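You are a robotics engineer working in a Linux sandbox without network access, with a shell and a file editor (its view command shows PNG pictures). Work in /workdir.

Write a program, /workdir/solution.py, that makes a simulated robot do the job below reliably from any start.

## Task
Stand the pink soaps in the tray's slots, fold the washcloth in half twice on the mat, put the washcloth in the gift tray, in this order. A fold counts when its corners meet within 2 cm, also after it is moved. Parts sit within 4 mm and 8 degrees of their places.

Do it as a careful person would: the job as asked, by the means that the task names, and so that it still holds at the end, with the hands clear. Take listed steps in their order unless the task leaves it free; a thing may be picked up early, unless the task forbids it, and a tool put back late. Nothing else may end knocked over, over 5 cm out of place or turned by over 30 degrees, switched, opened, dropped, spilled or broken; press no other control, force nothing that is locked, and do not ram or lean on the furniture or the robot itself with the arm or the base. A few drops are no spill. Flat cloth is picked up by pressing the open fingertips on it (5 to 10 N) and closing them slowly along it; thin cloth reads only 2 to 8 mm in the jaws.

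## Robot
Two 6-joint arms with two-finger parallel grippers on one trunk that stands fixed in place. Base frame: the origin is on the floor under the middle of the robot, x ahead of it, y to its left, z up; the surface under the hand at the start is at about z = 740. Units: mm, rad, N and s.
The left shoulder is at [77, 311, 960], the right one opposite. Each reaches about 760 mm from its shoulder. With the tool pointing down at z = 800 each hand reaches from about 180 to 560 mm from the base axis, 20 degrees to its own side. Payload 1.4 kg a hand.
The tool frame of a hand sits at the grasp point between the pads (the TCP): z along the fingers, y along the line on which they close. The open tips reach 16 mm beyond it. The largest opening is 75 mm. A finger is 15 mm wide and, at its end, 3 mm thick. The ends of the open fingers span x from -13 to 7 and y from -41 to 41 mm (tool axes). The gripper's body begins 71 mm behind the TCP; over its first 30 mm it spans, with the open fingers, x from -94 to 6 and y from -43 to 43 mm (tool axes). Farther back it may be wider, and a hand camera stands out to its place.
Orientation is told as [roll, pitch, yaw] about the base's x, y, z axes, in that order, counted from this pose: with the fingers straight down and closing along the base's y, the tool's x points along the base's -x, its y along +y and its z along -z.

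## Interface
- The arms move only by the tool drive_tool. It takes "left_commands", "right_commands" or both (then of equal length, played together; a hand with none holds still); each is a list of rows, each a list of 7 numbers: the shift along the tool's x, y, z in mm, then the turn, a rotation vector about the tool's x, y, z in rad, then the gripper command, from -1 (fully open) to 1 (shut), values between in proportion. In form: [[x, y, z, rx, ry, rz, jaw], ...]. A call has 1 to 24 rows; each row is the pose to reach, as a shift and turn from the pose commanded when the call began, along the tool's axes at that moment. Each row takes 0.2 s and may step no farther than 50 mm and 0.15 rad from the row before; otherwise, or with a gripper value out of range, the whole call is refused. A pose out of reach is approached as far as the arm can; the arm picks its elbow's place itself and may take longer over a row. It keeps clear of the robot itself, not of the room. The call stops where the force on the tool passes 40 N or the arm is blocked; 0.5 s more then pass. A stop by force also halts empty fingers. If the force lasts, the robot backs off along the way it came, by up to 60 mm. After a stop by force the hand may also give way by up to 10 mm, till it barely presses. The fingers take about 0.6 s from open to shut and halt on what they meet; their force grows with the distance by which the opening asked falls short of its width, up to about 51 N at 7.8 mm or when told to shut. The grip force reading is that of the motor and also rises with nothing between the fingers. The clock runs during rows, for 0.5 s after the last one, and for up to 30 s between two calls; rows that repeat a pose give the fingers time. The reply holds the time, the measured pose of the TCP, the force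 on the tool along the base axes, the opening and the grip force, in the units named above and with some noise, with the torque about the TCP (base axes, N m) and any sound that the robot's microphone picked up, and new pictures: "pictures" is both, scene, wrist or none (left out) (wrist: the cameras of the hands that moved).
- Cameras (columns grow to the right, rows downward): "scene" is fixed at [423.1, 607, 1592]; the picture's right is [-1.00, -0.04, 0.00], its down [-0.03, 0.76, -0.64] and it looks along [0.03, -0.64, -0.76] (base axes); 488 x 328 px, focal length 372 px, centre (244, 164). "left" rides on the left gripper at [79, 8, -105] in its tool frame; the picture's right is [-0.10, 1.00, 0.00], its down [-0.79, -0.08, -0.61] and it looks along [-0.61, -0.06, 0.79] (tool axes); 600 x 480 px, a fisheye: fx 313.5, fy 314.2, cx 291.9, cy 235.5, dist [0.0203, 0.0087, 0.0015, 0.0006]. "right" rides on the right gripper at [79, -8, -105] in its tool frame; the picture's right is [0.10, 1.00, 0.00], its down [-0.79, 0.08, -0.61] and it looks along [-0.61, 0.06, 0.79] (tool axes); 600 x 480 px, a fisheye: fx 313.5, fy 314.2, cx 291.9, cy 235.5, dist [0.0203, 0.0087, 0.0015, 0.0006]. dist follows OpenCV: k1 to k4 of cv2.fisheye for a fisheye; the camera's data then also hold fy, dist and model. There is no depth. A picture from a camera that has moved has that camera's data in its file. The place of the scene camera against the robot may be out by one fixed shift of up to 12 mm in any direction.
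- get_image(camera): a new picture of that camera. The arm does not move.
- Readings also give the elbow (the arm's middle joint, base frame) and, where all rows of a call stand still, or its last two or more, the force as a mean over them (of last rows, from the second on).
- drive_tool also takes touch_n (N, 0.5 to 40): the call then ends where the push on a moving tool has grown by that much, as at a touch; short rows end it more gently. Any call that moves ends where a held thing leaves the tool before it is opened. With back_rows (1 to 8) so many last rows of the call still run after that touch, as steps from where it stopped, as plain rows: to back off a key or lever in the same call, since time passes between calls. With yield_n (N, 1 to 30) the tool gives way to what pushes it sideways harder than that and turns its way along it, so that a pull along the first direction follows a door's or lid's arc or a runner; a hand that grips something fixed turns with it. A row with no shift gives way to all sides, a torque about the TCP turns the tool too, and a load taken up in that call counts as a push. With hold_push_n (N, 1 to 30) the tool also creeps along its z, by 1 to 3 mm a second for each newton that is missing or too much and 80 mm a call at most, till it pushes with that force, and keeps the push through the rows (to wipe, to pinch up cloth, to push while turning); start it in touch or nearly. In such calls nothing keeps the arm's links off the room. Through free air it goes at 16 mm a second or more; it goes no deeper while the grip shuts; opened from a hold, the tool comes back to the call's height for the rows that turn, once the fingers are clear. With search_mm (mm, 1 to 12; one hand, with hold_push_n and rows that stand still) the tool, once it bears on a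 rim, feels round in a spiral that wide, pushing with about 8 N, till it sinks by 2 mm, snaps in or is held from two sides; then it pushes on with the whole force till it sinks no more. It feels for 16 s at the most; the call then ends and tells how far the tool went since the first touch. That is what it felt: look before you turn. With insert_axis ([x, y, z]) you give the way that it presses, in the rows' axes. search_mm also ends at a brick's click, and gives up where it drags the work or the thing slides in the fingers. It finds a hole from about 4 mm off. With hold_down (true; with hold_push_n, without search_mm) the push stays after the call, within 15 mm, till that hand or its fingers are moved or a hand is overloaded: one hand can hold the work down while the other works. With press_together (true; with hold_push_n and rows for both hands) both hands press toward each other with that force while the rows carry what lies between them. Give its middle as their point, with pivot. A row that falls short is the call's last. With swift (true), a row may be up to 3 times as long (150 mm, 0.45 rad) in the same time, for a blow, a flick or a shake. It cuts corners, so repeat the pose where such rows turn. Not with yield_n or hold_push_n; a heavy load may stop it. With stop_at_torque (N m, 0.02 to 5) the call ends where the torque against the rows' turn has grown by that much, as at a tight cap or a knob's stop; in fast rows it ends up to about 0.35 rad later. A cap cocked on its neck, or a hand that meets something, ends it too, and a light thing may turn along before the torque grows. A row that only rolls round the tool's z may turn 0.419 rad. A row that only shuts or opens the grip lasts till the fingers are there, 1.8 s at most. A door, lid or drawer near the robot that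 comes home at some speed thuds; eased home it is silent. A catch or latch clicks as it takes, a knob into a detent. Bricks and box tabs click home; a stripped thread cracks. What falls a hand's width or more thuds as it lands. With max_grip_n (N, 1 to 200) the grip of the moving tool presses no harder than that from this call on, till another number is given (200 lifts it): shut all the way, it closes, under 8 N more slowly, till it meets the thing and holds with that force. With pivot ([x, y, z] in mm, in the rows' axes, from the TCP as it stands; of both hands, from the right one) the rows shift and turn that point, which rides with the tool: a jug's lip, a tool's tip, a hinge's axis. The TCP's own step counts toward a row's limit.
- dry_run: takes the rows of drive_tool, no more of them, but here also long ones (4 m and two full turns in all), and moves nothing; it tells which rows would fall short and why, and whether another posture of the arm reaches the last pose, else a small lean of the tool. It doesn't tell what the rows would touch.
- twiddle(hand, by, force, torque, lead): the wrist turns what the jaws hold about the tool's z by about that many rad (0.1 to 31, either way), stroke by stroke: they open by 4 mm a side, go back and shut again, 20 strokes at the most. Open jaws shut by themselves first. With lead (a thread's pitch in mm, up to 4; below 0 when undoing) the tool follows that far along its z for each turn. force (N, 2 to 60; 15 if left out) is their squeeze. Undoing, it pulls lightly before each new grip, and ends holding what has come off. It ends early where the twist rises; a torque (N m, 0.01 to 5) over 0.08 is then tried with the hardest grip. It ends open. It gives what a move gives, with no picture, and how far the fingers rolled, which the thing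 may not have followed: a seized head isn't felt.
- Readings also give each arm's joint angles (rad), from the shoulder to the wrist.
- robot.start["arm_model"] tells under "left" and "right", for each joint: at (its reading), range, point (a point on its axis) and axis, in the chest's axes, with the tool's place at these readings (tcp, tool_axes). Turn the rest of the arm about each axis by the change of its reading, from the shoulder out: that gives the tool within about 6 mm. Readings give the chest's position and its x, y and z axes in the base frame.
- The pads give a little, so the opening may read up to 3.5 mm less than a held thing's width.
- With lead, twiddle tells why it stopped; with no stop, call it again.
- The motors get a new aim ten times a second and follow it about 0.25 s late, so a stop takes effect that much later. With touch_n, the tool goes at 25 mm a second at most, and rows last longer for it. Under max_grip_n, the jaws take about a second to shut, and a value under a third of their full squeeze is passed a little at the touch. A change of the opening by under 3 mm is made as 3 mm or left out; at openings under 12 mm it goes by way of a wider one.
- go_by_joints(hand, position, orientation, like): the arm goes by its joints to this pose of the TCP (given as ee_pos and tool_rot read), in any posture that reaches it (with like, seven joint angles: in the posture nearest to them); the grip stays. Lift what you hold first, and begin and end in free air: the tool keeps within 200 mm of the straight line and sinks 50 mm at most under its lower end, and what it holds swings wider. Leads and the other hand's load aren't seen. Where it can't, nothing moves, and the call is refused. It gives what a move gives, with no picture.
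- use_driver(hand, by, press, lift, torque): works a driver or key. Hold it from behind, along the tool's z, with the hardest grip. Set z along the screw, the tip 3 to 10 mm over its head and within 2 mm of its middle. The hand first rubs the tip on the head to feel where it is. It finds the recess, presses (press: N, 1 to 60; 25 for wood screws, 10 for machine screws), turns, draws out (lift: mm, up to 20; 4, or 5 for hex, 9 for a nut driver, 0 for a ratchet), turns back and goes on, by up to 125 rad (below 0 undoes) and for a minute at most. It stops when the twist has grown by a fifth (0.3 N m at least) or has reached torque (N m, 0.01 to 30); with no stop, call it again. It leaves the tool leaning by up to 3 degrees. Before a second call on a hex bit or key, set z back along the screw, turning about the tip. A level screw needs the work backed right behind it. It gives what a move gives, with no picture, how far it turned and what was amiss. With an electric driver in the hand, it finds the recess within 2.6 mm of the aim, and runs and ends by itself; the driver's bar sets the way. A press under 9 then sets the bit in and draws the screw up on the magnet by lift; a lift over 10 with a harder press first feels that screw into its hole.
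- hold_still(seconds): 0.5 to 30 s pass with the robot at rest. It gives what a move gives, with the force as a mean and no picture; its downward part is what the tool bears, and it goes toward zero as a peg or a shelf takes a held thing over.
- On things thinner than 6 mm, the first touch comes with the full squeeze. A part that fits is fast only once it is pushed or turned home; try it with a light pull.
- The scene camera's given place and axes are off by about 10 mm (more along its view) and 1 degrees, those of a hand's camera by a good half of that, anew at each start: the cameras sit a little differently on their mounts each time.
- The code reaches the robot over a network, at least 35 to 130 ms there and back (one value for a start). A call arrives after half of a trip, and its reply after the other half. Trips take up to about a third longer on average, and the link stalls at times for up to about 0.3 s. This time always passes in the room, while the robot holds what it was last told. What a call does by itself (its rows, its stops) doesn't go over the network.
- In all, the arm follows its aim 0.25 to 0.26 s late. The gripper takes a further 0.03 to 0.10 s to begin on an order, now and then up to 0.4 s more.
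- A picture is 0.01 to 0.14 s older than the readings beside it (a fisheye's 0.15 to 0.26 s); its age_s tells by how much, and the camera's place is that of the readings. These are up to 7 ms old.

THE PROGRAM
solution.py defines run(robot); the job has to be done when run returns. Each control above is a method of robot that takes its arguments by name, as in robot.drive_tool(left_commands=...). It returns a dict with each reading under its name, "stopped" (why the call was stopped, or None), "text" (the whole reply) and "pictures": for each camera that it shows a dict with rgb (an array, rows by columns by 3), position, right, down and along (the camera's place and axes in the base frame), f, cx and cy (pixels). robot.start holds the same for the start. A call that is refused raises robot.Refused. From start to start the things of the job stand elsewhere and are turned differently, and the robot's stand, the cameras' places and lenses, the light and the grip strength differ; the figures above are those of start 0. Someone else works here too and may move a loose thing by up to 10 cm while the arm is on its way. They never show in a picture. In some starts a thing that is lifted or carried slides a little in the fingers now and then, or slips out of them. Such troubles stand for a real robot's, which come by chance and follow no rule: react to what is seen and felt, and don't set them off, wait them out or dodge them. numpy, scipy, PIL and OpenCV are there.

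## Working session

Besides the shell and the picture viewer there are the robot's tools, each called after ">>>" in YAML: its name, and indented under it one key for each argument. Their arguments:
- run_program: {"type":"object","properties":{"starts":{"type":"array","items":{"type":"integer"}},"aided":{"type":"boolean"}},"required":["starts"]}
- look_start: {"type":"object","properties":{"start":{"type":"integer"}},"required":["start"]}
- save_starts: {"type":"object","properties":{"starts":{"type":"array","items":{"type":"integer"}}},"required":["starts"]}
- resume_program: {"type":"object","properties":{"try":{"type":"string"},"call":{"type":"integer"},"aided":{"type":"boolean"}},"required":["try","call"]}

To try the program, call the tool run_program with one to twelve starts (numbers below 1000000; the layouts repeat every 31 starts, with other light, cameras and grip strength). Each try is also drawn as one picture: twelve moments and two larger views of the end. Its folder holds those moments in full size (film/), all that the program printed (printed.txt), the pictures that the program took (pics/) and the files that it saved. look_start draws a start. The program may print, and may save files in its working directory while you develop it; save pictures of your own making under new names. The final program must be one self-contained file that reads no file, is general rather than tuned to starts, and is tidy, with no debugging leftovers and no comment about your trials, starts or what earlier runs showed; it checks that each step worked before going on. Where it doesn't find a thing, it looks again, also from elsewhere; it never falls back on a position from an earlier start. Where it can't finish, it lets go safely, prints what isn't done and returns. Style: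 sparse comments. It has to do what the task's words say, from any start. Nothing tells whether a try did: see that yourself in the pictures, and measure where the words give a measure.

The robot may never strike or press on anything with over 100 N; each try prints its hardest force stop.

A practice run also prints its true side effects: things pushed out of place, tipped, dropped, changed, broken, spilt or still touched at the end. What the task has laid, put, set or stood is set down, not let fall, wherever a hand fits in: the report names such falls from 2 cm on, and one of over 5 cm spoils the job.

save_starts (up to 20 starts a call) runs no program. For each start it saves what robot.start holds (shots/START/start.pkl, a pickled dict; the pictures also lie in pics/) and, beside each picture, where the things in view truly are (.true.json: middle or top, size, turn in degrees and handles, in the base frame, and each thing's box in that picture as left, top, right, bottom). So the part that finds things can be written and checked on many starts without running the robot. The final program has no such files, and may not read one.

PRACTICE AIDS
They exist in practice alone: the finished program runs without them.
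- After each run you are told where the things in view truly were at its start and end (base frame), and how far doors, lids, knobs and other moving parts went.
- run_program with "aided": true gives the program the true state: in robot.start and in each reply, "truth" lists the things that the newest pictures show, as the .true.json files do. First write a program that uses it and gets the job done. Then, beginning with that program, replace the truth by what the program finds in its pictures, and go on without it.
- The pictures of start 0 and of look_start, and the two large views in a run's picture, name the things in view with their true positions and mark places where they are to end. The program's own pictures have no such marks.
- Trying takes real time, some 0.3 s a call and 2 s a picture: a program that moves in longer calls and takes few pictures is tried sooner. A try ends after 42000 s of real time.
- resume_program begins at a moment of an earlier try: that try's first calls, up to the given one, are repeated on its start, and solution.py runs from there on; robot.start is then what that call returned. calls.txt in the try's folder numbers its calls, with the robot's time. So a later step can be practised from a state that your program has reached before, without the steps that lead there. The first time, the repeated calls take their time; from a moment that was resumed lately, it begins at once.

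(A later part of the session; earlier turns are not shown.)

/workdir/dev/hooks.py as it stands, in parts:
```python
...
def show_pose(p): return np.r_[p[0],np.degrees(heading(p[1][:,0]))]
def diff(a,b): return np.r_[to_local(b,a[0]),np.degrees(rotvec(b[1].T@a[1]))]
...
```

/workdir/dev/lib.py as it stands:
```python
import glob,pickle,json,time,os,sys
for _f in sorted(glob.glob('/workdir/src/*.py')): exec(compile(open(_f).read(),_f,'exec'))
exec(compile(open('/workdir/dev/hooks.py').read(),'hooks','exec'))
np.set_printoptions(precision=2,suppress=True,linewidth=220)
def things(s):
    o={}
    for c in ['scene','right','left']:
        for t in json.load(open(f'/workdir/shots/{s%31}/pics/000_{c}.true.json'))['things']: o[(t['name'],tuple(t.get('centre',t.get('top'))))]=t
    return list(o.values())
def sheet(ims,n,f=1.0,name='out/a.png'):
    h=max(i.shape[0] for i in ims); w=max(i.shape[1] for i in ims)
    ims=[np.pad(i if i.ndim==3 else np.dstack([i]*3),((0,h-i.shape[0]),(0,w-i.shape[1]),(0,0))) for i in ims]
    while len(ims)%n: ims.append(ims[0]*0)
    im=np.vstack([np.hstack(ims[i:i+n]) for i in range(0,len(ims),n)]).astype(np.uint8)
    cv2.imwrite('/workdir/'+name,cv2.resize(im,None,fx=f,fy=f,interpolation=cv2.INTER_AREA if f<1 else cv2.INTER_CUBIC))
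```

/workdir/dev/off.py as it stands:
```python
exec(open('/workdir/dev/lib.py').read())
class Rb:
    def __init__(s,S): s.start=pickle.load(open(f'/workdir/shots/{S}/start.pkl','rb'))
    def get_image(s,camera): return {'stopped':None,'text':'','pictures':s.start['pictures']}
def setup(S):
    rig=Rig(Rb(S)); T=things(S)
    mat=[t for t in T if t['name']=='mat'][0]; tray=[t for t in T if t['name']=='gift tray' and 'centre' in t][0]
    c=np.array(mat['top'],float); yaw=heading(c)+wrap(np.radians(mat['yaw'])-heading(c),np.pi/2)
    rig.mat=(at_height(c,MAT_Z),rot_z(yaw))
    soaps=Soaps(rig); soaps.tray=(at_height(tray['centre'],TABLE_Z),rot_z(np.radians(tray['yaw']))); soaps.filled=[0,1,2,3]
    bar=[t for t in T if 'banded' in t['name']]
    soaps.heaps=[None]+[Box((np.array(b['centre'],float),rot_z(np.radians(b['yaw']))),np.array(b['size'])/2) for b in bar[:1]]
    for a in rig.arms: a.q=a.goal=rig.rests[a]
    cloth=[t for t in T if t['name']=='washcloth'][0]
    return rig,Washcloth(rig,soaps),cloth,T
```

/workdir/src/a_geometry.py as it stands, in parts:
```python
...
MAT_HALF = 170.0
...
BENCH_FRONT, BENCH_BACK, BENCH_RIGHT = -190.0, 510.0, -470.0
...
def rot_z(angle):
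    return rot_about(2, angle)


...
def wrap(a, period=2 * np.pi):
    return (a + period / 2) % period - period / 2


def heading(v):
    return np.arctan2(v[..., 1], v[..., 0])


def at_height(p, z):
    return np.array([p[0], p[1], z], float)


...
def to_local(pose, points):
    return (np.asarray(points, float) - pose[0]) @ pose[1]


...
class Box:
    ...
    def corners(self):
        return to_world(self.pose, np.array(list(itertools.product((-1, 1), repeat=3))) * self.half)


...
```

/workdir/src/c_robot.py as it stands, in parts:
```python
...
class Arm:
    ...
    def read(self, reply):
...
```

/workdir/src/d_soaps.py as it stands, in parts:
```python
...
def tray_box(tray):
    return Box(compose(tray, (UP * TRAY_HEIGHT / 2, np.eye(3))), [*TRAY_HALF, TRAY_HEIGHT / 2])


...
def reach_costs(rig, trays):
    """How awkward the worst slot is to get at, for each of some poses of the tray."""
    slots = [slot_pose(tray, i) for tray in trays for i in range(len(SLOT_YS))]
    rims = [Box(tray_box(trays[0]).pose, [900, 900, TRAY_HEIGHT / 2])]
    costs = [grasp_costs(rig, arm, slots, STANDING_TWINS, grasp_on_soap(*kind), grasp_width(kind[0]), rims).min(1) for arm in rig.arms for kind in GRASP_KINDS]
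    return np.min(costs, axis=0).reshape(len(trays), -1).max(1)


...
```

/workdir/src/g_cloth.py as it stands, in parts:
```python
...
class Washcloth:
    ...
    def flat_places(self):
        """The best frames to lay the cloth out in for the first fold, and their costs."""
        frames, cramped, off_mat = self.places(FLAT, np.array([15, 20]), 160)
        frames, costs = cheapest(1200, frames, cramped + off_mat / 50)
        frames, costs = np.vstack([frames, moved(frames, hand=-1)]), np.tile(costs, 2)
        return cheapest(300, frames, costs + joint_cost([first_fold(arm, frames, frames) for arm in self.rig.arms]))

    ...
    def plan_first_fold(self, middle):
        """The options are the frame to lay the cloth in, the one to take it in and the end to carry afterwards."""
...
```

View /workdir/shots/15/pics/000_scene.png

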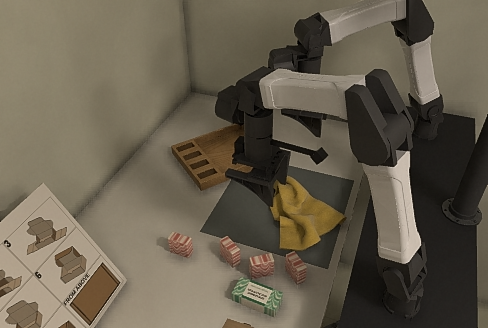

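```bash
cd /workdir && cat > dev/t65.py <<'EOF'
exec(open('/workdir/dev/off.py').read())
note=lambda *a:None
rig,w,cloth,T=setup(15); tray=w.soaps.tray
print('mat',show_pose(rig.mat),'tray',show_pose(tray),'in mat',diff(tray,rig.mat))
print([ (t['name'],t.get('centre',t.get('top'))) for t in T])
def loc(f): return np.r_[to_local(rig.mat,at_height(f,0))[:2],np.degrees(wrap(f[2]-heading(rig.mat[1][:,0]))),f[3]].round().astype(int).tolist()
for dx,dy,tu in [(0,0,0),(-30,0,-20),(-30,-15,-20),(-30,-30,-20),(-45,-15,-10),(-45,-30,-10),(-60,-30,0),(-45,-45,-20)]:
    t=(tray[0]+[dx,dy,0],rot_z(np.radians(tu))@tray[1]); w.soaps.tray=t
    rims=to_local(rig.mat,tray_box(t).corners()[::2])
    fr,co=w.flat_places(); out=[(dx,dy,tu),'reach %.1f'%reach_costs(rig,[t])[0],'wall %.0f'%(rims[:,1].min()-BENCH_RIGHT),'on mat %.0f'%max(MAT_HALF-np.abs(rims[:,:2]).max(1)),'best',loc(fr[0]),round(co[0],1)]
    p=w.plan_first_fold(fr[0]); out+=['f1',p and (loc(p[1]),int(p[1][8]),round(float(p[0]),1))]
    print(*out,flush=True)
EOF
python3 dev/t65.py; grep -n "DRAW\|^.*tray \[\|flat?\|FLAT\|plan \|SURPRISE\|SPREAD\|DRAG" runs/062_start15/log.txt | cut -c1-200 | head -50
```

```text
mat [388.  10. 742.   0.] tray [ 622. -127.  740.   52.] in mat [ 234. -137.   -2.    0.    0.   52.]
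[('gift tray', [622.0, -127.0, 756.0]), ('guest soap', [288.0, 223.0, 767.0]), ('guest soap', [364.0, 247.0, 767.0]), ('guest soap', [572.0, 256.0, 767.0]), ('guest soap', [450.0, 233.0, 767.0]), ('washcloth', [341.0, 23.0, 760.0]), ('mat', [388.0, 10.0, 742.0]), ('gift tray', [601.0, -154.0, 747.0]), ('banded soap bar', [348.0, 320.0, 755.0]), ('brown mailer right inner wall', [347.0, 413.0, 741.0]), ('brown mailer right wall top', [347.0, 443.0, 741.0]), ('brown mailer right outer wall', [347.0, 474.0, 741.0]), ('brown mailer right back ear', [425.0, 483.0, 741.0]), ('brown mailer right front ear', [270.0, 483.0, 741.0]), ('brown mailer right lid wing', [504.0, 493.0, 741.0])]
(0, 0, 0) reach inf wall 167 on mat -5 best [-40, 60, 0, 1] 1.3 f1 ([-16, -3, -15, 1], 1, 0.6)
(-30, 0, -20) reach 0.8 wall 176 on mat 52 best [-40, 100, 0, 1] 2.5 f1 ([-3, 10, -30, 1], 1, 0.7)
(-30, -15, -20) reach 0.8 wall 161 on mat 37 best [-40, 100, 0, 1] 2.0 f1 ([-3, 10, -30, 1], 1, 0.7)
(-30, -30, -20) reach 0.8 wall 146 on mat 22 best [-20, 100, 0, 1] 1.5 f1 ([-3, 10, -30, 1], 1, 0.7)
(-45, -15, -10) reach 0.8 wall 154 on mat 8 best [-40, 100, 0, 1] 2.0 f1 ([-3, 10, -30, 1], 1, 0.7)
(-45, -30, -10) reach 0.8 wall 139 on mat -7 best [-40, 80, 0, 1] 2.0 f1 ([-3, 10, -30, 1], 1, 0.7)
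(-60, -30, 0) reach 0.8 wall 137 on mat -2 best [-40, 100, 0, 1] 2.5 f1 ([-3, 10, -30, 1], 1, 0.7)
(-45, -45, -20) reach 0.5 wall 131 on mat 7 best [-20, 100, 0, 1] 1.5 f1 ([-3, 10, -30, 1], 1, 0.7)
7:[53 94s] tray [ 613.87 -129.75  742.49   51.76] 900 1037 []
13:[62 116s]   plan <<run_path>.Task object at 0x7fed84108d60> cost 0.00 0.00 [('right', [[-38.0, 0.0], [-58.0, 0.0]])]
14:[62 116s] DRAW TRAY [-30.     0.    -0.35   0.  ] 2.42 {<<run_path>.Arm object at 0x7fed848efed0>: array([[ 535.26, -229.5 ,  755.  ,   -0.67,    0.  ,   -0.  ],
24:[80 158s] tray [ 585.29 -131.29  741.07   31.67] 1013 1118 []
135:[232 472s] tray [ 583.36 -131.94  742.66   31.11] 304 447 [0, 1, 2, 3]
139:[242 487s]   plan [378.69 109.     0.26   1.     1.  ] cost 1.26 0.55 [('left', [[-30.0, 10.0], [-30.0, 30.0]]), ('right', [[57.0, 10.0], [60.0, 30.0]])]
140:[242 487s] SPREAD [array([319.41, 135.53]), array([390.8 , -42.23])]
150:[266 538s]   flat? [246.05  51.66   0.17   1.  ] [-30.   -30.   -30.    11.23  17.45]
151:[266 538s]   plan [338.65  89.09   4.97   1.     1.  ] cost 1.25 0.21 [('right', [[-12.0, -10.0], [15.0, 30.0]])]
152:[266 538s] DRAG [array([289.96, -65.93])]
159:[291 592s]   flat? [284.27  59.64   4.91   1.  ] [-30.   -30.   -30.    -0.83   0.28]
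160:[291 592s]   plan [358.69 109.04  -0.     1.     0.  ] cost 0.79 0.08 [('left', [[-46.0, 0.0], [-90.0, 20.0]])]
161:[291 592s] DRAG [array([357.66,  52.47])]
168:[312 628s]   flat? [373.94 118.16   0.15   1.  ] [-30.   -30.   -30.     1.68   5.25]
169:[312 628s]   plan [398.65  88.96   5.23   1.    -1.  ] cost 8.20 1.74 [('left', [[-16.0, 10.0], [15.0, 30.0]]), ('right', [[147.0, 10.0], [75.0, 40.0]])]
170:[312 628s] SPREAD [array([360.43, 173.75]), array([303.16,  67.38])]
177:[337 707s]   flat? [457.01  65.37   5.17   1.  ] [-30. -30. -30.  30.  30.]
178:[337 707s]   plan [398.65  88.96   5.23   1.     1.  ] cost 7.99 2.00 [('left', [[-43.0, 30.0], [45.0, 30.0]]), ('right', [[74.0, 30.0], [75.0, 40.0]])]
179:[337 707s] SPREAD [array([585.55, 134.61]), array([356.74, 139.1 ])]
186:[361 763s]   flat? [385.12  70.75   5.39   1.  ] [-1.53 -1.48  0.53  5.09  6.41]
187:[362 763s] FLAT C (140,134,4) (137,-135,3) (-136,-140,1) (-137,138,1) span 389
188:[362 763s]   plan [338.69 109.09   1.57   1.     0.  ] cost 0.97 0.02 [('left', [[-8.0, 0.0], [-0.0, 10.0]])]
189:[362 763s] DRAG [array([402.5 , 228.96])]
196:[384 828s]   flat? [358.74  91.23   1.58   1.  ] [-30.   -30.   -24.99  30.    30.  ]
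197:[384 828s]   plan [318.65  89.13   4.71   1.     0.  ] cost 0.85 0.08 [('left', [[6.0, 20.0], [-0.0, 10.0]])]
198:[384 828s] DRAG [array([373.07, -65.62])]
205:[406 881s]   flat? [345.52  97.55   4.87   1.  ] [-30.   -30.   -30.    26.61  30.  ]
206:[406 881s]   plan [338.69 109.09   1.57   1.     0.  ] cost 0.52 0.17 [('left', [[3.0, 30.0], [-0.0, 10.0]])]
207:[406 881s] DRAG [array([352.88, 237.68])]
216:[433 939s]   flat? [339.45 102.9    1.65   1.  ] [-30. -30. -30.  30.  30.]
217:[433 939s]   plan [338.65  89.09   4.97   1.     0.  ] cost 1.16 0.03 [('left', [[5.0, 10.0], [15.0, 10.0]])]
218:[433 939s] DRAG [array([413.23,  61.11])]
225:[455 994s]   flat? [332.92  57.74   4.93   1.  ] [-30.   -30.   -30.    -7.36   0.69]
226:[455 994s]   plan [338.65  89.09   1.31   1.     0.  ] cost 0.81 0.02 [('left', [[-13.0, 0.0], [-15.0, 10.0]])]
227:[455 994s] DRAG [array([344.02, 156.71])]
234:[477 1034s]   flat? [355.96 106.63   1.19   1.  ] [-30.   -30.   -30.     3.76  12.04]
235:[477 1034s]   plan [358.69 109.04  -0.     1.     0.  ] cost 0.91 0.08 [('left', [[-96.0, 10.0], [-90.0, 20.0]])]
236:[477 1034s] DRAG [array([423.79, 112.65])]
243:[499 1073s]   flat? [377.47  87.17   0.02   1.  ] [-30.   -30.   -30.    11.84  17.64]
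244:[499 1073s]   plan [358.69 109.04  -0.     1.     0.  ] cost 0.84 0.12 [('left', [[-65.0, 20.0], [-90.0, 20.0]])]
245:[499 1073s] DRAG [array([498.78, 100.04])]
252:[521 1120s]   flat? [391.89  92.32   0.02   1.  ] [-30.   -30.   -30.     1.3    9.25]
253:[521 1120s]   plan [378.6   69.     0.52   1.    -1.  ] cost 6.48 2.65 [('left', [[0.0, 10.0], [-105.0, 20.0]]), ('right', [[104.0, 40.0], [75.0, 30.0]])]
254:[521 1120s] SPREAD [array([389.8 , 184.73]), array([270.77, 114.59])]
261:[544 1162s]   flat? [371.12 105.71   0.63   1.  ] [-30.   -30.   -30.    -4.71  -1.63]
262:[544 1162s]   plan [378.69 109.     0.26   1.    -1.  ] cost 2.83 2.67 [('left', [[83.0, -10.0], [-30.0, 30.0]]), ('right', [[115.0, 40.0], [90.0, 30.0]])]
263:[544 1162s]   plan [338.69 109.09  -0.     1.    -1.  ] cost 2.27 2.67 [('left', [[-125.0, -20.0], [-45.0, 30.0]]), ('right', [[115.0, 40.0], [75.0, 20.0]])]
264:[544 1162s]   plan [338.69 109.09  -0.     1.    -1.  ] cost 1.34 1.23 [('left', [[-67.0, 10.0], [-45.0, 30.0]]), ('right', [[-2.0, 0.0], [45.0, 20.0]])]
265:[544 1162s] SPREAD [array([449.26, 180.85]), array([266.46,  73.73])]
276:[570 1223s]   flat? [274.21  84.05   0.11   1.  ] [-30.   -30.   -30.    13.04  30.  ]
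```

```bash
cd /workdir && cat dev/t52.py; ls runs/062_start15 | grep cloth | head -40 | tr '\n' ' '; cat dev/t51.py
```

```text
# one view per look, with corner candidates and true corners; args: RUN first last
exec(open('/workdir/dev/lib.py').read())
ims=[]
for f in sorted(glob.glob('/workdir/runs/%s/k*_cloth.pkl'%sys.argv[1]))[int(sys.argv[2]):int(sys.argv[3])]:
    src,near,z,t,mat,tray=pickle.load(open(f,'rb')); views=[View(*s) for s in src]; o=Outline(views,near,z)
    pts=o.grid.points(z); v=max(views,key=lambda v:v.look_up(v.open,pts)[o.mask].mean()-0.0005*norm(v.pose[0][:2]-o.centre))
    im=np.ascontiguousarray(v.look_up(bgr(v),pts)[::-1,::-1]); px=lambda p:tuple(map(int,np.array(o.grid.shape)[::-1]-((p[:2]-o.grid.origin)/o.grid.step)[::-1]))
    for p,h,d in o.corners(): cv2.circle(im,px(p),5,(0,0,255),1); cv2.putText(im,'%.1f'%d,(px(p)[0]+6,px(p)[1]),0,0.5,(0,0,255),1)
    if t:
        off=at_height(mat[0]-min(_MATS,key=lambda p:norm(p-at_height(mat[0],0))),0)
        for i,c in enumerate(np.array(t[0]['own_corners'])+off): cv2.circle(im,px(c),2,(255,0,0),-1); cv2.putText(im,str(i),(px(c)[0]-14,px(c)[1]+14),0,0.5,(255,0,0),1)
    c=px(o.centre); im=np.pad(im,((200,200),(200,200),(0,0)))[c[1]+40:c[1]+360,c[0]+40:c[0]+360].copy(); cv2.putText(im,f.split('/')[-1][:4],(2,14),0,0.5,(0,0,0),1); ims.append(im)
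sheet(ims,5,1.0)
k035_cloth.pkl k037_cloth.pkl k039_cloth.pkl k041_cloth.pkl k043_cloth.pkl k045_cloth.pkl k047_cloth.pkl k049_cloth.pkl k051_cloth.pkl k053_cloth.pkl k055_cloth.pkl k057_cloth.pkl k059_cloth.pkl k061_cloth.pkl k063_cloth.pkl k065_cloth.pkl k067_cloth.pkl k069_cloth.pkl k071_cloth.pkl k073_cloth.pkl k075_cloth.pkl # views cropped about the cloth with the yellow mask's border
exec(open('/workdir/dev/lib.py').read())
ims=[]
for f in sum([sorted(glob.glob('/workdir/runs/'+a)) for a in sys.argv[1:]],[]):
    d=pickle.load(open(f,'rb'))
    for s in d[0]:
        v=View(*s); y=v.yellow()>0.5; r,c=np.nonzero(cv2.morphologyEx(np.uint8(y),cv2.MORPH_OPEN,disc(5))); im=bgr(v).copy()
        im[y^ndimage.binary_erosion(y)]=(255,0,0); o=v.open>0.5; im[o^ndimage.binary_erosion(o)]=(0,0,255)
        im=np.pad(im,((200,200),(200,200),(0,0))); r0,c0=(r.min()+r.max())//2+200,(c.min()+c.max())//2+200
        im=im[r0-130:r0+130,c0-140:c0+140].copy(); cv2.putText(im,f.split('/')[-2][4:]+f.split('/')[-1][:4],(2,12),0,0.45,(0,0,255),1); ims.append(im)
sheet(ims,6,1.0)
```

```bash
cd /workdir && python3 dev/t52.py 062_start15 0 15 >/dev/null
```

```text
(no output)
```

View /workdir/out/a.png

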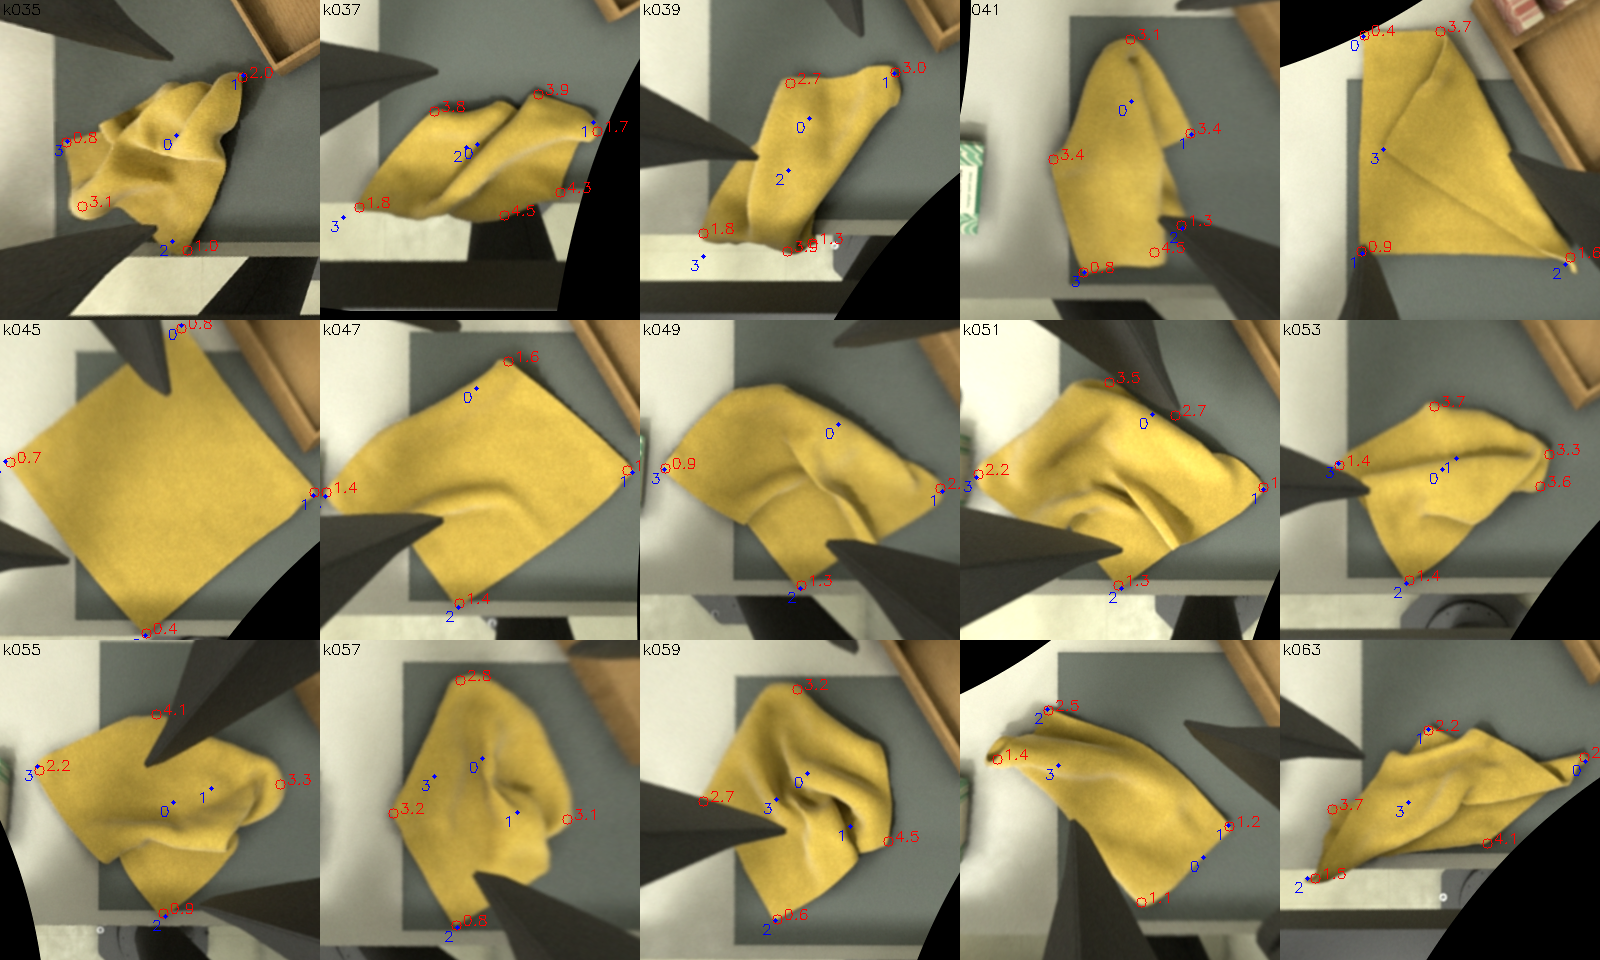

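```bash
cd /workdir && sed -n 137,186p runs/062_start15/log.txt | grep -v "tray?\|settle" | cut -c1-230; python3 dev/sum.py 05[3-9] 062 | cut -c1-260
```

```text
[242 487s] look [313.06  43.71] 29126 True [0.81 1.   2.01 3.08] C (344,24,3) (419,-60,3) (211,29,3) (336,161,4) span 236
[242 487s]   plan [378.69 109.     0.26   1.     1.  ] cost 1.26 0.55 [('left', [[-30.0, 10.0], [-30.0, 30.0]]), ('right', [[57.0, 10.0], [60.0, 30.0]])]
[242 487s] SPREAD [array([319.41, 135.53]), array([390.8 , -42.23])]
[248 510s] pressed [-3.9  4.1  1.1  6.5] [-1.7 -2.   7.   9.2]
[250 513s] shut (3.0, array([-1.36,  6.88])) (5.1, array([ 1.56, -1.03])) C (344,22,3) (398,-40,5) (211,29,3) (325,139,9) span 199
[253 520s]   ! ["left hand out of reach, approached as far as the arm can: row 4 (row 4: the arm would meet the robot's body; short by 12.0 mm and 0.0 rad)"]
[254 520s] led (3.0, array([-245.24,  -69.63,  182.92])) (5.1, array([-238.3 ,  -61.67,  169.72])) C (265,54,3) (287,-37,181) (258,66,3) (216,184,204) span 232
[258 525s]   ! ['right hand out of reach, approached as far as the arm can: row 6 (row 6: joint 4 at its end (1 is at the shoulder); short by 5.0 mm and 0.017 rad)']
[259 527s]   ! ['left hand out of reach, approached as far as the arm can: row 5 (row 5: joint 4 at its end (1 is at the shoulder); short by 7.0 mm and 0.035 rad)']
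[266 538s] look [246.32  50.58] 30765 True [1.74 1.76 3.8  3.91 4.32] C (-122,-23,4) (-132,-171,3) (-123,-10,4) (-167,161,-42) span 334
[266 538s]   flat? [246.05  51.66   0.17   1.  ] [-30.   -30.   -30.    11.23  17.45]
[266 538s]   plan [338.65  89.09   4.97   1.     1.  ] cost 1.25 0.21 [('right', [[-12.0, -10.0], [15.0, 30.0]])]
[266 538s] DRAG [array([289.96, -65.93])]
[272 551s] pressed [-0.4 -1.8  2.   6.4]
[274 558s] shut (4.6, array([-0.48, -2.16])) C (-122,-23,4) (-117,-157,3) (-122,-10,4) (-169,162,-42) span 324
[278 568s] led (4.6, array([0.71, 3.43, 6.02])) C (-57,-46,3) (-29,-158,30) (-113,-5,7) (-187,124,-57) span 323
[291 592s] look [283.45  61.57] 28996 True [1.32 1.83 2.67 3.05 3.93] C (37,-13,3) (154,14,3) (-5,-69,6) (-135,-145,-56) span 330
[291 592s]   flat? [284.27  59.64   4.91   1.  ] [-30.   -30.   -30.    -0.83   0.28]
[291 592s]   plan [358.69 109.04  -0.     1.     0.  ] cost 0.79 0.08 [('left', [[-46.0, 0.0], [-90.0, 20.0]])]
[291 592s] DRAG [array([357.66,  52.47])]
[296 601s] pressed [-2.1  1.   3.   8.6]
[298 608s] shut (4.5, array([-1.95, -2.68])) C (37,-13,1) (162,4,3) (-5,-69,7) (-135,-144,-56) span 332
[302 616s] led (4.5, array([-2.55, -0.55,  3.28])) C (11,104,3) (73,44,3) (31,-65,3) (-101,-88,6) span 223
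[312 628s] look [367.69 117.95] 33850 True [0.85 1.31 3.06 3.38 3.44] C (83,-4,3) (42,-79,3) (-75,-68,3) (-131,55,6) span 222
[312 628s]   flat? [373.94 118.16   0.15   1.  ] [-30.   -30.   -30.     1.68   5.25]
[312 628s]   plan [398.65  88.96   5.23   1.    -1.  ] cost 8.20 1.74 [('left', [[-16.0, 10.0], [15.0, 30.0]]), ('right', [[147.0, 10.0], [75.0, 40.0]])]
[312 628s] SPREAD [array([360.43, 173.75]), array([303.16,  67.38])]
[319 669s] pressed [-4.6  2.3  0.   4.4] [-2.2 -2.3  2.1  7.7]
[321 676s] shut (5.4, array([-5.1 ,  0.03])) (4.6, array([-0.74, -0.66])) C (83,-4,3) (42,-80,3) (-54,-45,7) (-131,55,6) span 222
[325 687s] led (5.0, array([-4.63,  0.94,  2.66])) (4.6, array([1.66, 0.55, 6.71])) C (244,49,11) (-25,51,8) (-7,-182,21) (104,19,28) span 341
[337 707s] look [449.88  62.5 ] 51779 True [0.44 0.85 1.65 3.74] C (43,213,5) (-94,-21,8) (119,-160,25) (-6,78,12) span 380
[337 707s]   flat? [457.01  65.37   5.17   1.  ] [-30. -30. -30.  30.  30.]
[337 707s]   plan [398.65  88.96   5.23   1.     1.  ] cost 7.99 2.00 [('left', [[-43.0, 30.0], [45.0, 30.0]]), ('right', [[74.0, 30.0], [75.0, 40.0]])]
[337 707s] SPREAD [array([585.55, 134.61]), array([356.74, 139.1 ])]
[343 721s] pressed [-4.8  2.1  2.2  8.7] [-2.3 -1.6  4.5  7.3]
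[345 728s] shut (3.5, array([-4.53, -4.64])) (4.8, array([ 0.77, -3.45])) C (58,179,7) (-65,-11,25) (118,-159,25) (-8,74,12) span 344
[349 740s] led (2.1, array([-1.54, -0.13,  1.44])) (4.8, array([3.64, 1.54, 6.98])) C (113,120,17) (116,-117,39) (-103,-180,1) (-147,95,1) span 369
[361 763s] look [384.68  70.26] 76937 True [0.36 0.7  0.81 0.9 ] C (127,133,4) (166,-133,3) (-104,-180,1) (-147,95,1) span 389
[361 763s]   flat? [385.12  70.75   5.39   1.  ] [-1.53 -1.48  0.53  5.09  6.41]
053_11 ! <a soap slipped out of the fingers> soaps@183/337s Sx3 F1@269 ~x4 F2 Q18 (19.2) ~ (10.2) stow10@446 T5 (3.8) DONE 5 z[8, 13, 19, 25]
053_12 <a soap is no longer where it was>x3 soaps@268/498s Sx3 F1@353 ! ~x3 F2 Q24 (25.0) ~ (11.6) stow13@522 T18 (17.6) TROUBLE would unfold
053_6 soaps@195/358s Sx2 F1@261 ~x4 F2 Q17 (16.7) ~ (10.0) stow18@457 T15 (9.5) DONE 15 z[8, 8, 21, 28]
053_9 ! <a soap slipped out of the fingers> ! <a soap slipped out of the fingers> ! <a soap slipped out of the fingers> soaps@268/492s S F1@305 <the washcloth is no longer where it wa> F1@319 <the washcloth is no longer where it wa> F1@334 <the washcloth is no
054_21 soaps@143/240s Sx3 F1@228 !x2 ~x2 F2 Q17 (19.9) ~ (18.7) UNFOLD@335 <the fingers missed the washcloth> S Dx2 S Dx2 S F1@515 !x2 ~x3 F2 Q16 (15.2) ~ (14.0) stow15@664 T16 <a corner of the washcloth can't be mad> T16 <a corner of the washcloth can't be ma
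054_22 soaps@160/278s Sx8 F1@370 ! ~x4 F2 Q31 (30.4) ~ (20.2) UNFOLD@512 <the fingers missed the washcloth> Sx6 F1@677 ~ F2 Q25 (19.7) ~ (13.0) stow17@786 T18 (17.8) DONE 18 z[8, 22, 22, 32]
054_4 soaps@200/348s Sx2 F1@263 ! ~x2 F2 Q22 (19.8) ~ (17.2) stow17@389 T12 (12.0) DONE 12 z[6, 11, 21, 31]
054_8 soaps@162/306s Sx2 F1@223 ! ~ F2 Q14 (14.0) stow14@317 T13 (14.6) DONE 13 z[7, 12, 20, 24]
055_21 UNFOLD@72 <the fingers missed the washcloth> Sx2 <the fingers missed the washcloth> S <the fingers missed the washcloth> Sx3 D S TROUBLE flat
056_21 UNFOLD@12 Sx6 TROUBLE flat
057_1 soaps@166/293s Sx3 F1@249 ~x2 F2 Q12 (13.1) stow12@372 T16 (12.3)
057_23 soaps@175/311s Sx3 F1@262 ! F2 Q15 (16.0) ~ (13.0) stow14@350 T20 (11.8)
057_25 soaps@174/306s Sx5 F1@314 ~x3 F2 Q21 (21.2) ~ (15.0) stow15@485 T18 (18.5) ~ (16.7) ~ (17.9) ~ <a corner of the washcloth can't be mad> T18 (17.5)
057_3 SITS HIGH soaps@198/347s S F1@239 ~x4 F2 Q22 <a corner of the washcloth can't be mad> Q22 (27.0) ~ (21.4) ~ (21.0) ~ (22.4) UNFOLD@436 ! S D S <the washcloth is no longer where it wa> D Sx3 F1@620 ~x4 F2 Q14 (13.2) stow14@786 T23 (6.3)
057_7 SITS HIGH <a soap did not stay in its slot> soaps@212/370s Sx2 F1@272 ~x2 F2 Q15 (13.8) stow15@378 T10 (9.0)
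057_9 soaps@193/346s S F1@231 ~x4 F2 Q16 (16.2) ~ (12.3) stow11@416 T11 (8.0)
058_10 soaps@173/314s S F1@209 ! ~x4 F2 Q9 <a corner of the washcloth can't be mad> Q9 (8.1) Q9 stow9@387 T10 Q10 stow10@410 T21 Q21 stow21@434 T36 Q36 stow36@457 T52 Q52 stow52@482 T84 Q84 stow84@505 T92 Q92 stow92@528 T70 Q70 stow70@551 T82 Q82 stow82@584 TR
058_13 ! <a soap slipped out of the fingers> ! <a soap slipped out of the fingers> ! <a soap slipped out of the fingers> soaps@276/519s S F1@311 ! ~x2 F2 Q12 (14.2) Q12 stow12@435 T13 Q13 stow13@460 T10 Q10 stow10@483 T29 Q29 stow29@507 T41 Q41 stow41@530 T42 
058_14 soaps@171/301s Sx2 F1@231 ~ F2 Q19 (18.9) ~ (13.4) Q15 stow15@339 T10 Q10 stow10@362 ! T13 Q13 stow13@385 ! T25 Q25 stow25@409 T25 Q25 stow25@433 T30 Q30 stow30@458 T34 Q34 stow34@481 T38 Q38 stow38@504 T28 Q28 stow28@537 T48 (49.2) ~ (36.6) ~ <a corner
058_16 soaps@159/305s Sx3 F1@245 ~x3 F2 Q20 (18.7) ~ (16.5) Q17 stow17@385 T21 Q21 stow21@408 T41 Q41 stow41@431 T42 Q42 stow42@455 T47 Q47 stow47@478 T47 Q47 stow47@501 T31 Q31 stow31@524 T31 Q31 stow31@548 T33 Q33 stow33@581 T42 (45.1) ~ (43.9) ~ <a corner o
059_15 TROUBLE no soap can be brought to the slots that are still e
059_17 soaps@182/328s Sx3 Dx3 Sx2 F1@384 ! ~x3 F2 Q19 (22.1) ~ (15.6) Q16 stow16@531 T14 Q14 stow14@554 T19 Q19 stow19@577 T17 Q17 stow17@600 T17 Q17 stow17@623 T18 Q18 stow18@646 T20 Q20 stow20@680 T19 (39.9) ~ (20.1) TROUBLE would unfold
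059_18 !x2 soaps@193/363s Sx2 F1@253 ~x4 F2 Q9 (15.0) ~ (13.7) Q11 stow11@403 T14 Q14 stow14@426 T13 Q13 stow13@450 T13 Q13 stow13@474 T12 Q12 stow12@497 T9 Q9 stow9@520 T11 Q11 stow11@553 T18 (13.8) DONE 18 z[7, 9, 14, 22]
059_19 !x3 <a soap is no longer where it was> !x2 soaps@229/453s Sx2 F1@292 ~ F2 Q14 (10.7) Q14 stow14@383 T14 Q14 stow14@407 T22 Q22 stow22@430 T24 Q24 stow24@453 T38 Q38 stow38@476 T37 Q37 stow37@499 T38 Q38 stow38@532 ! T54 (59.5) TROUBLE would unfold
062_15 DRAW TRAY soaps@233/478s S !x3 Dx2 Sx2 Dx7 Sx2 !x4 S Dx2 Sx3 !x3 <the washcloth was not found>x5 <the washcloth has no corner that a han> <the washcloth was not found>x14 TROUBLE the washcloth could not be folded neatly
062_20 soaps@204/367s S F1@241 ~x3 <a corner of the washcloth can't be mad> ~ F2 Q10 <a corner of the washcloth can't be mad> Q10 (12.2) stow10@438 T9 (5.6) DONE 9 z[7, 12, 18, 33]
062_24 soaps@212/403s Sx2 F1@272 ~x2 F2 Q25 (25.0) ~ (14.5) stow16@407 T17 (16.0) DONE 17 z[7, 11, 16, 27]
062_26 !x36 <the tray is no longer where it was> !x22 <the tray is no longer where it was> ! soaps@295/496s Sx2 F1@357 ! ~x4 ! F2 Q22 (22.8) ~ (17.9) stow19@529 T10 (6.7) DONE 10 z[9, 15, 22, 50]
062_28 !x33 soaps@260/405s Sx2 D S F1@375 ~x2 F2 Q21 (21.1) ~ (14.5) ~ (14.9) ~ (16.2) stow17@538 T13 (8.0) DONE 13 z[7, 12, 18, 26]
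062_30 ! <a soap slipped out of the fingers> ! <a soap slipped out of the fingers> soaps@263/508s Sx2 <the washcloth is no longer where it wa> Sx4 F1@405 ~x4 UNFOLD@532 !x2 Sx6 Dx2 Sx2 F1@802 ! ~x3 F2 Q14 (13.8) stow14@936 T14 (8.0) DONE 14 z[7, 12, 17, 32]
```

```bash
cd /workdir && sed -n 250,262p runs/062_start15/calls.txt | cut -c1-400; ls runs/062_start15 | grep -v "^k\|^d"; grep -h -A2 "out of reach" runs/051_start1/log.txt runs/058_start14/log.txt | cut -c1-250 | head -30
```

```text
250 512.8 s get_image
251 513.6 s drive_tool
252 518.5 s drive_tool
253 520.0 s drive_tool
254 520.0 s get_image
255 521.6 s drive_tool
256 523.0 s drive_tool
257 523.1 s get_image
258 525.0 s drive_tool
259 526.8 s drive_tool
260 526.9 s get_image
261 530.4 s drive_tool
262 533.8 s drive_tool
calls.txt
film
film.png
log.txt
pics
printed.txt
solution.py
[560 1144s]   ! ["right hand out of reach, approached as far as the arm can: row 7 (row 7: the arm would meet the robot's body; short by 4.0 mm and 0.0 rad)"]
[560 1144s]    settle [ 0.69 -1.8  -1.64 -0.11 -0.24 -0.27] [-0.78 -1.46  3.32  0.26  0.22  0.04]
[561 1145s]   ! ["right hand out of reach, approached as far as the arm can: row 1 (row 1: the arm would meet the robot's body; short by 4.0 mm and 0.0 rad)"]
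[562 1145s]   ! ["right hand out of reach, approached as far as the arm can: row 1 (row 1: the arm would meet the robot's body; short by 12.0 mm and 0.035 rad)"]
[562 1145s] pressed [-3.5  0.3  7.6  0.9] [-1.  -1.6 25.5  1.2]
[564 1148s] shut (0.0, array([-8.  , -5.95])) (0.0, array([12.85,  9.14])) C (346,31,3) (421,-53,3) (213,36,3) (315,129,6) span 226
--
[581 1192s]   ! ["right hand out of reach, approached as far as the arm can: row 7 (row 7: the arm would meet the robot's body; short by 3.0 mm and 0.0 rad)"]
[581 1192s]    settle [ 1.3  -2.51 12.03 -0.61 -0.3   0.04] [-1.26 -0.65  3.95 -0.    0.32 -0.13]
[582 1192s]   ! ["right hand out of reach, approached as far as the arm can: row 1 (row 1: the arm would meet the robot's body; short by 3.0 mm and 0.0 rad)"]
[583 1193s]   ! ["right hand out of reach, approached as far as the arm can: row 1 (row 1: the arm would meet the robot's body; short by 10.0 mm and 0.035 rad)"]
[583 1193s] pressed [-1.5 -0.2 20.3  1.4] [-1.4 -0.4 25.4  1.7]
[585 1196s] shut (0.0, array([-7.71, -6.34])) (0.0, array([10.38,  9.23])) C (346,31,3) (421,-53,3) (213,36,3) (329,151,10) span 226
--
[605 1243s]   ! ["right hand out of reach, approached as far as the arm can: row 2 (row 2: the arm would meet the robot's body; short by 7.0 mm and 0.017 rad)"]
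[605 1243s] pressed [0.7 3.1 0.5 6.4] [ 0.4 -1.1  7.4  5.9]
[607 1246s] shut (4.7, array([1.01, 3.09])) (4.7, array([ 1.3 , -0.75])) C (346,31,3) (421,-53,3) (215,35,3) (313,130,13) span 224
--
[1211 2328s]   ! ["right hand out of reach, approached as far as the arm can: row 2 (row 2: the arm would meet the robot's body; short by 8.0 mm and 0.017 rad)"]
[1211 2328s] pressed [-11.3   3.6  -0.2   3.7] [-2.   0.5  7.6  6.1]
[1213 2331s]    settle [-0.83 -0.67 -0.87  0.01  0.3  -0.08] [ 0.18  5.01  4.57  1.13 -0.08  0.22]
--
[1521 2876s]   ! ['left hand out of reach, approached as far as the arm can: row 7 (row 7: the arm would meet the other arm; short by 5.0 mm and 0.0 rad)']
[1522 2876s] shut (14.3, array([-5.7 ,  3.05])) (14.6, array([-2.42, -2.4 ])) C (-74,42,4) (112,154,1) (10,-101,2) (26,-147,15) span 313
[1523 2878s]   ! ['left hand out of reach, approached as far as the arm can: row 1 (row 1: the arm would meet the other arm; short by 9.0 mm and 0.017 rad)']
[1523 2878s] JAMMED 3.10 2.60
[1527 2889s] led (2.9, array([-8.96,  7.29, -7.99])) (2.3, array([-19.98,  14.75,   0.31])) C (105,131,5) (-143,152,2) (-75,-114,3) (74,-105,15) span 336
--
[367 636s]   ! ["right hand out of reach, approached as far as the arm can: row 2 (row 2: the arm would meet the robot's body; short by 4.0 mm and 0.017 rad)"]
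[367 636s] pressed [-3.  -0.2  5.7  9.2]
```

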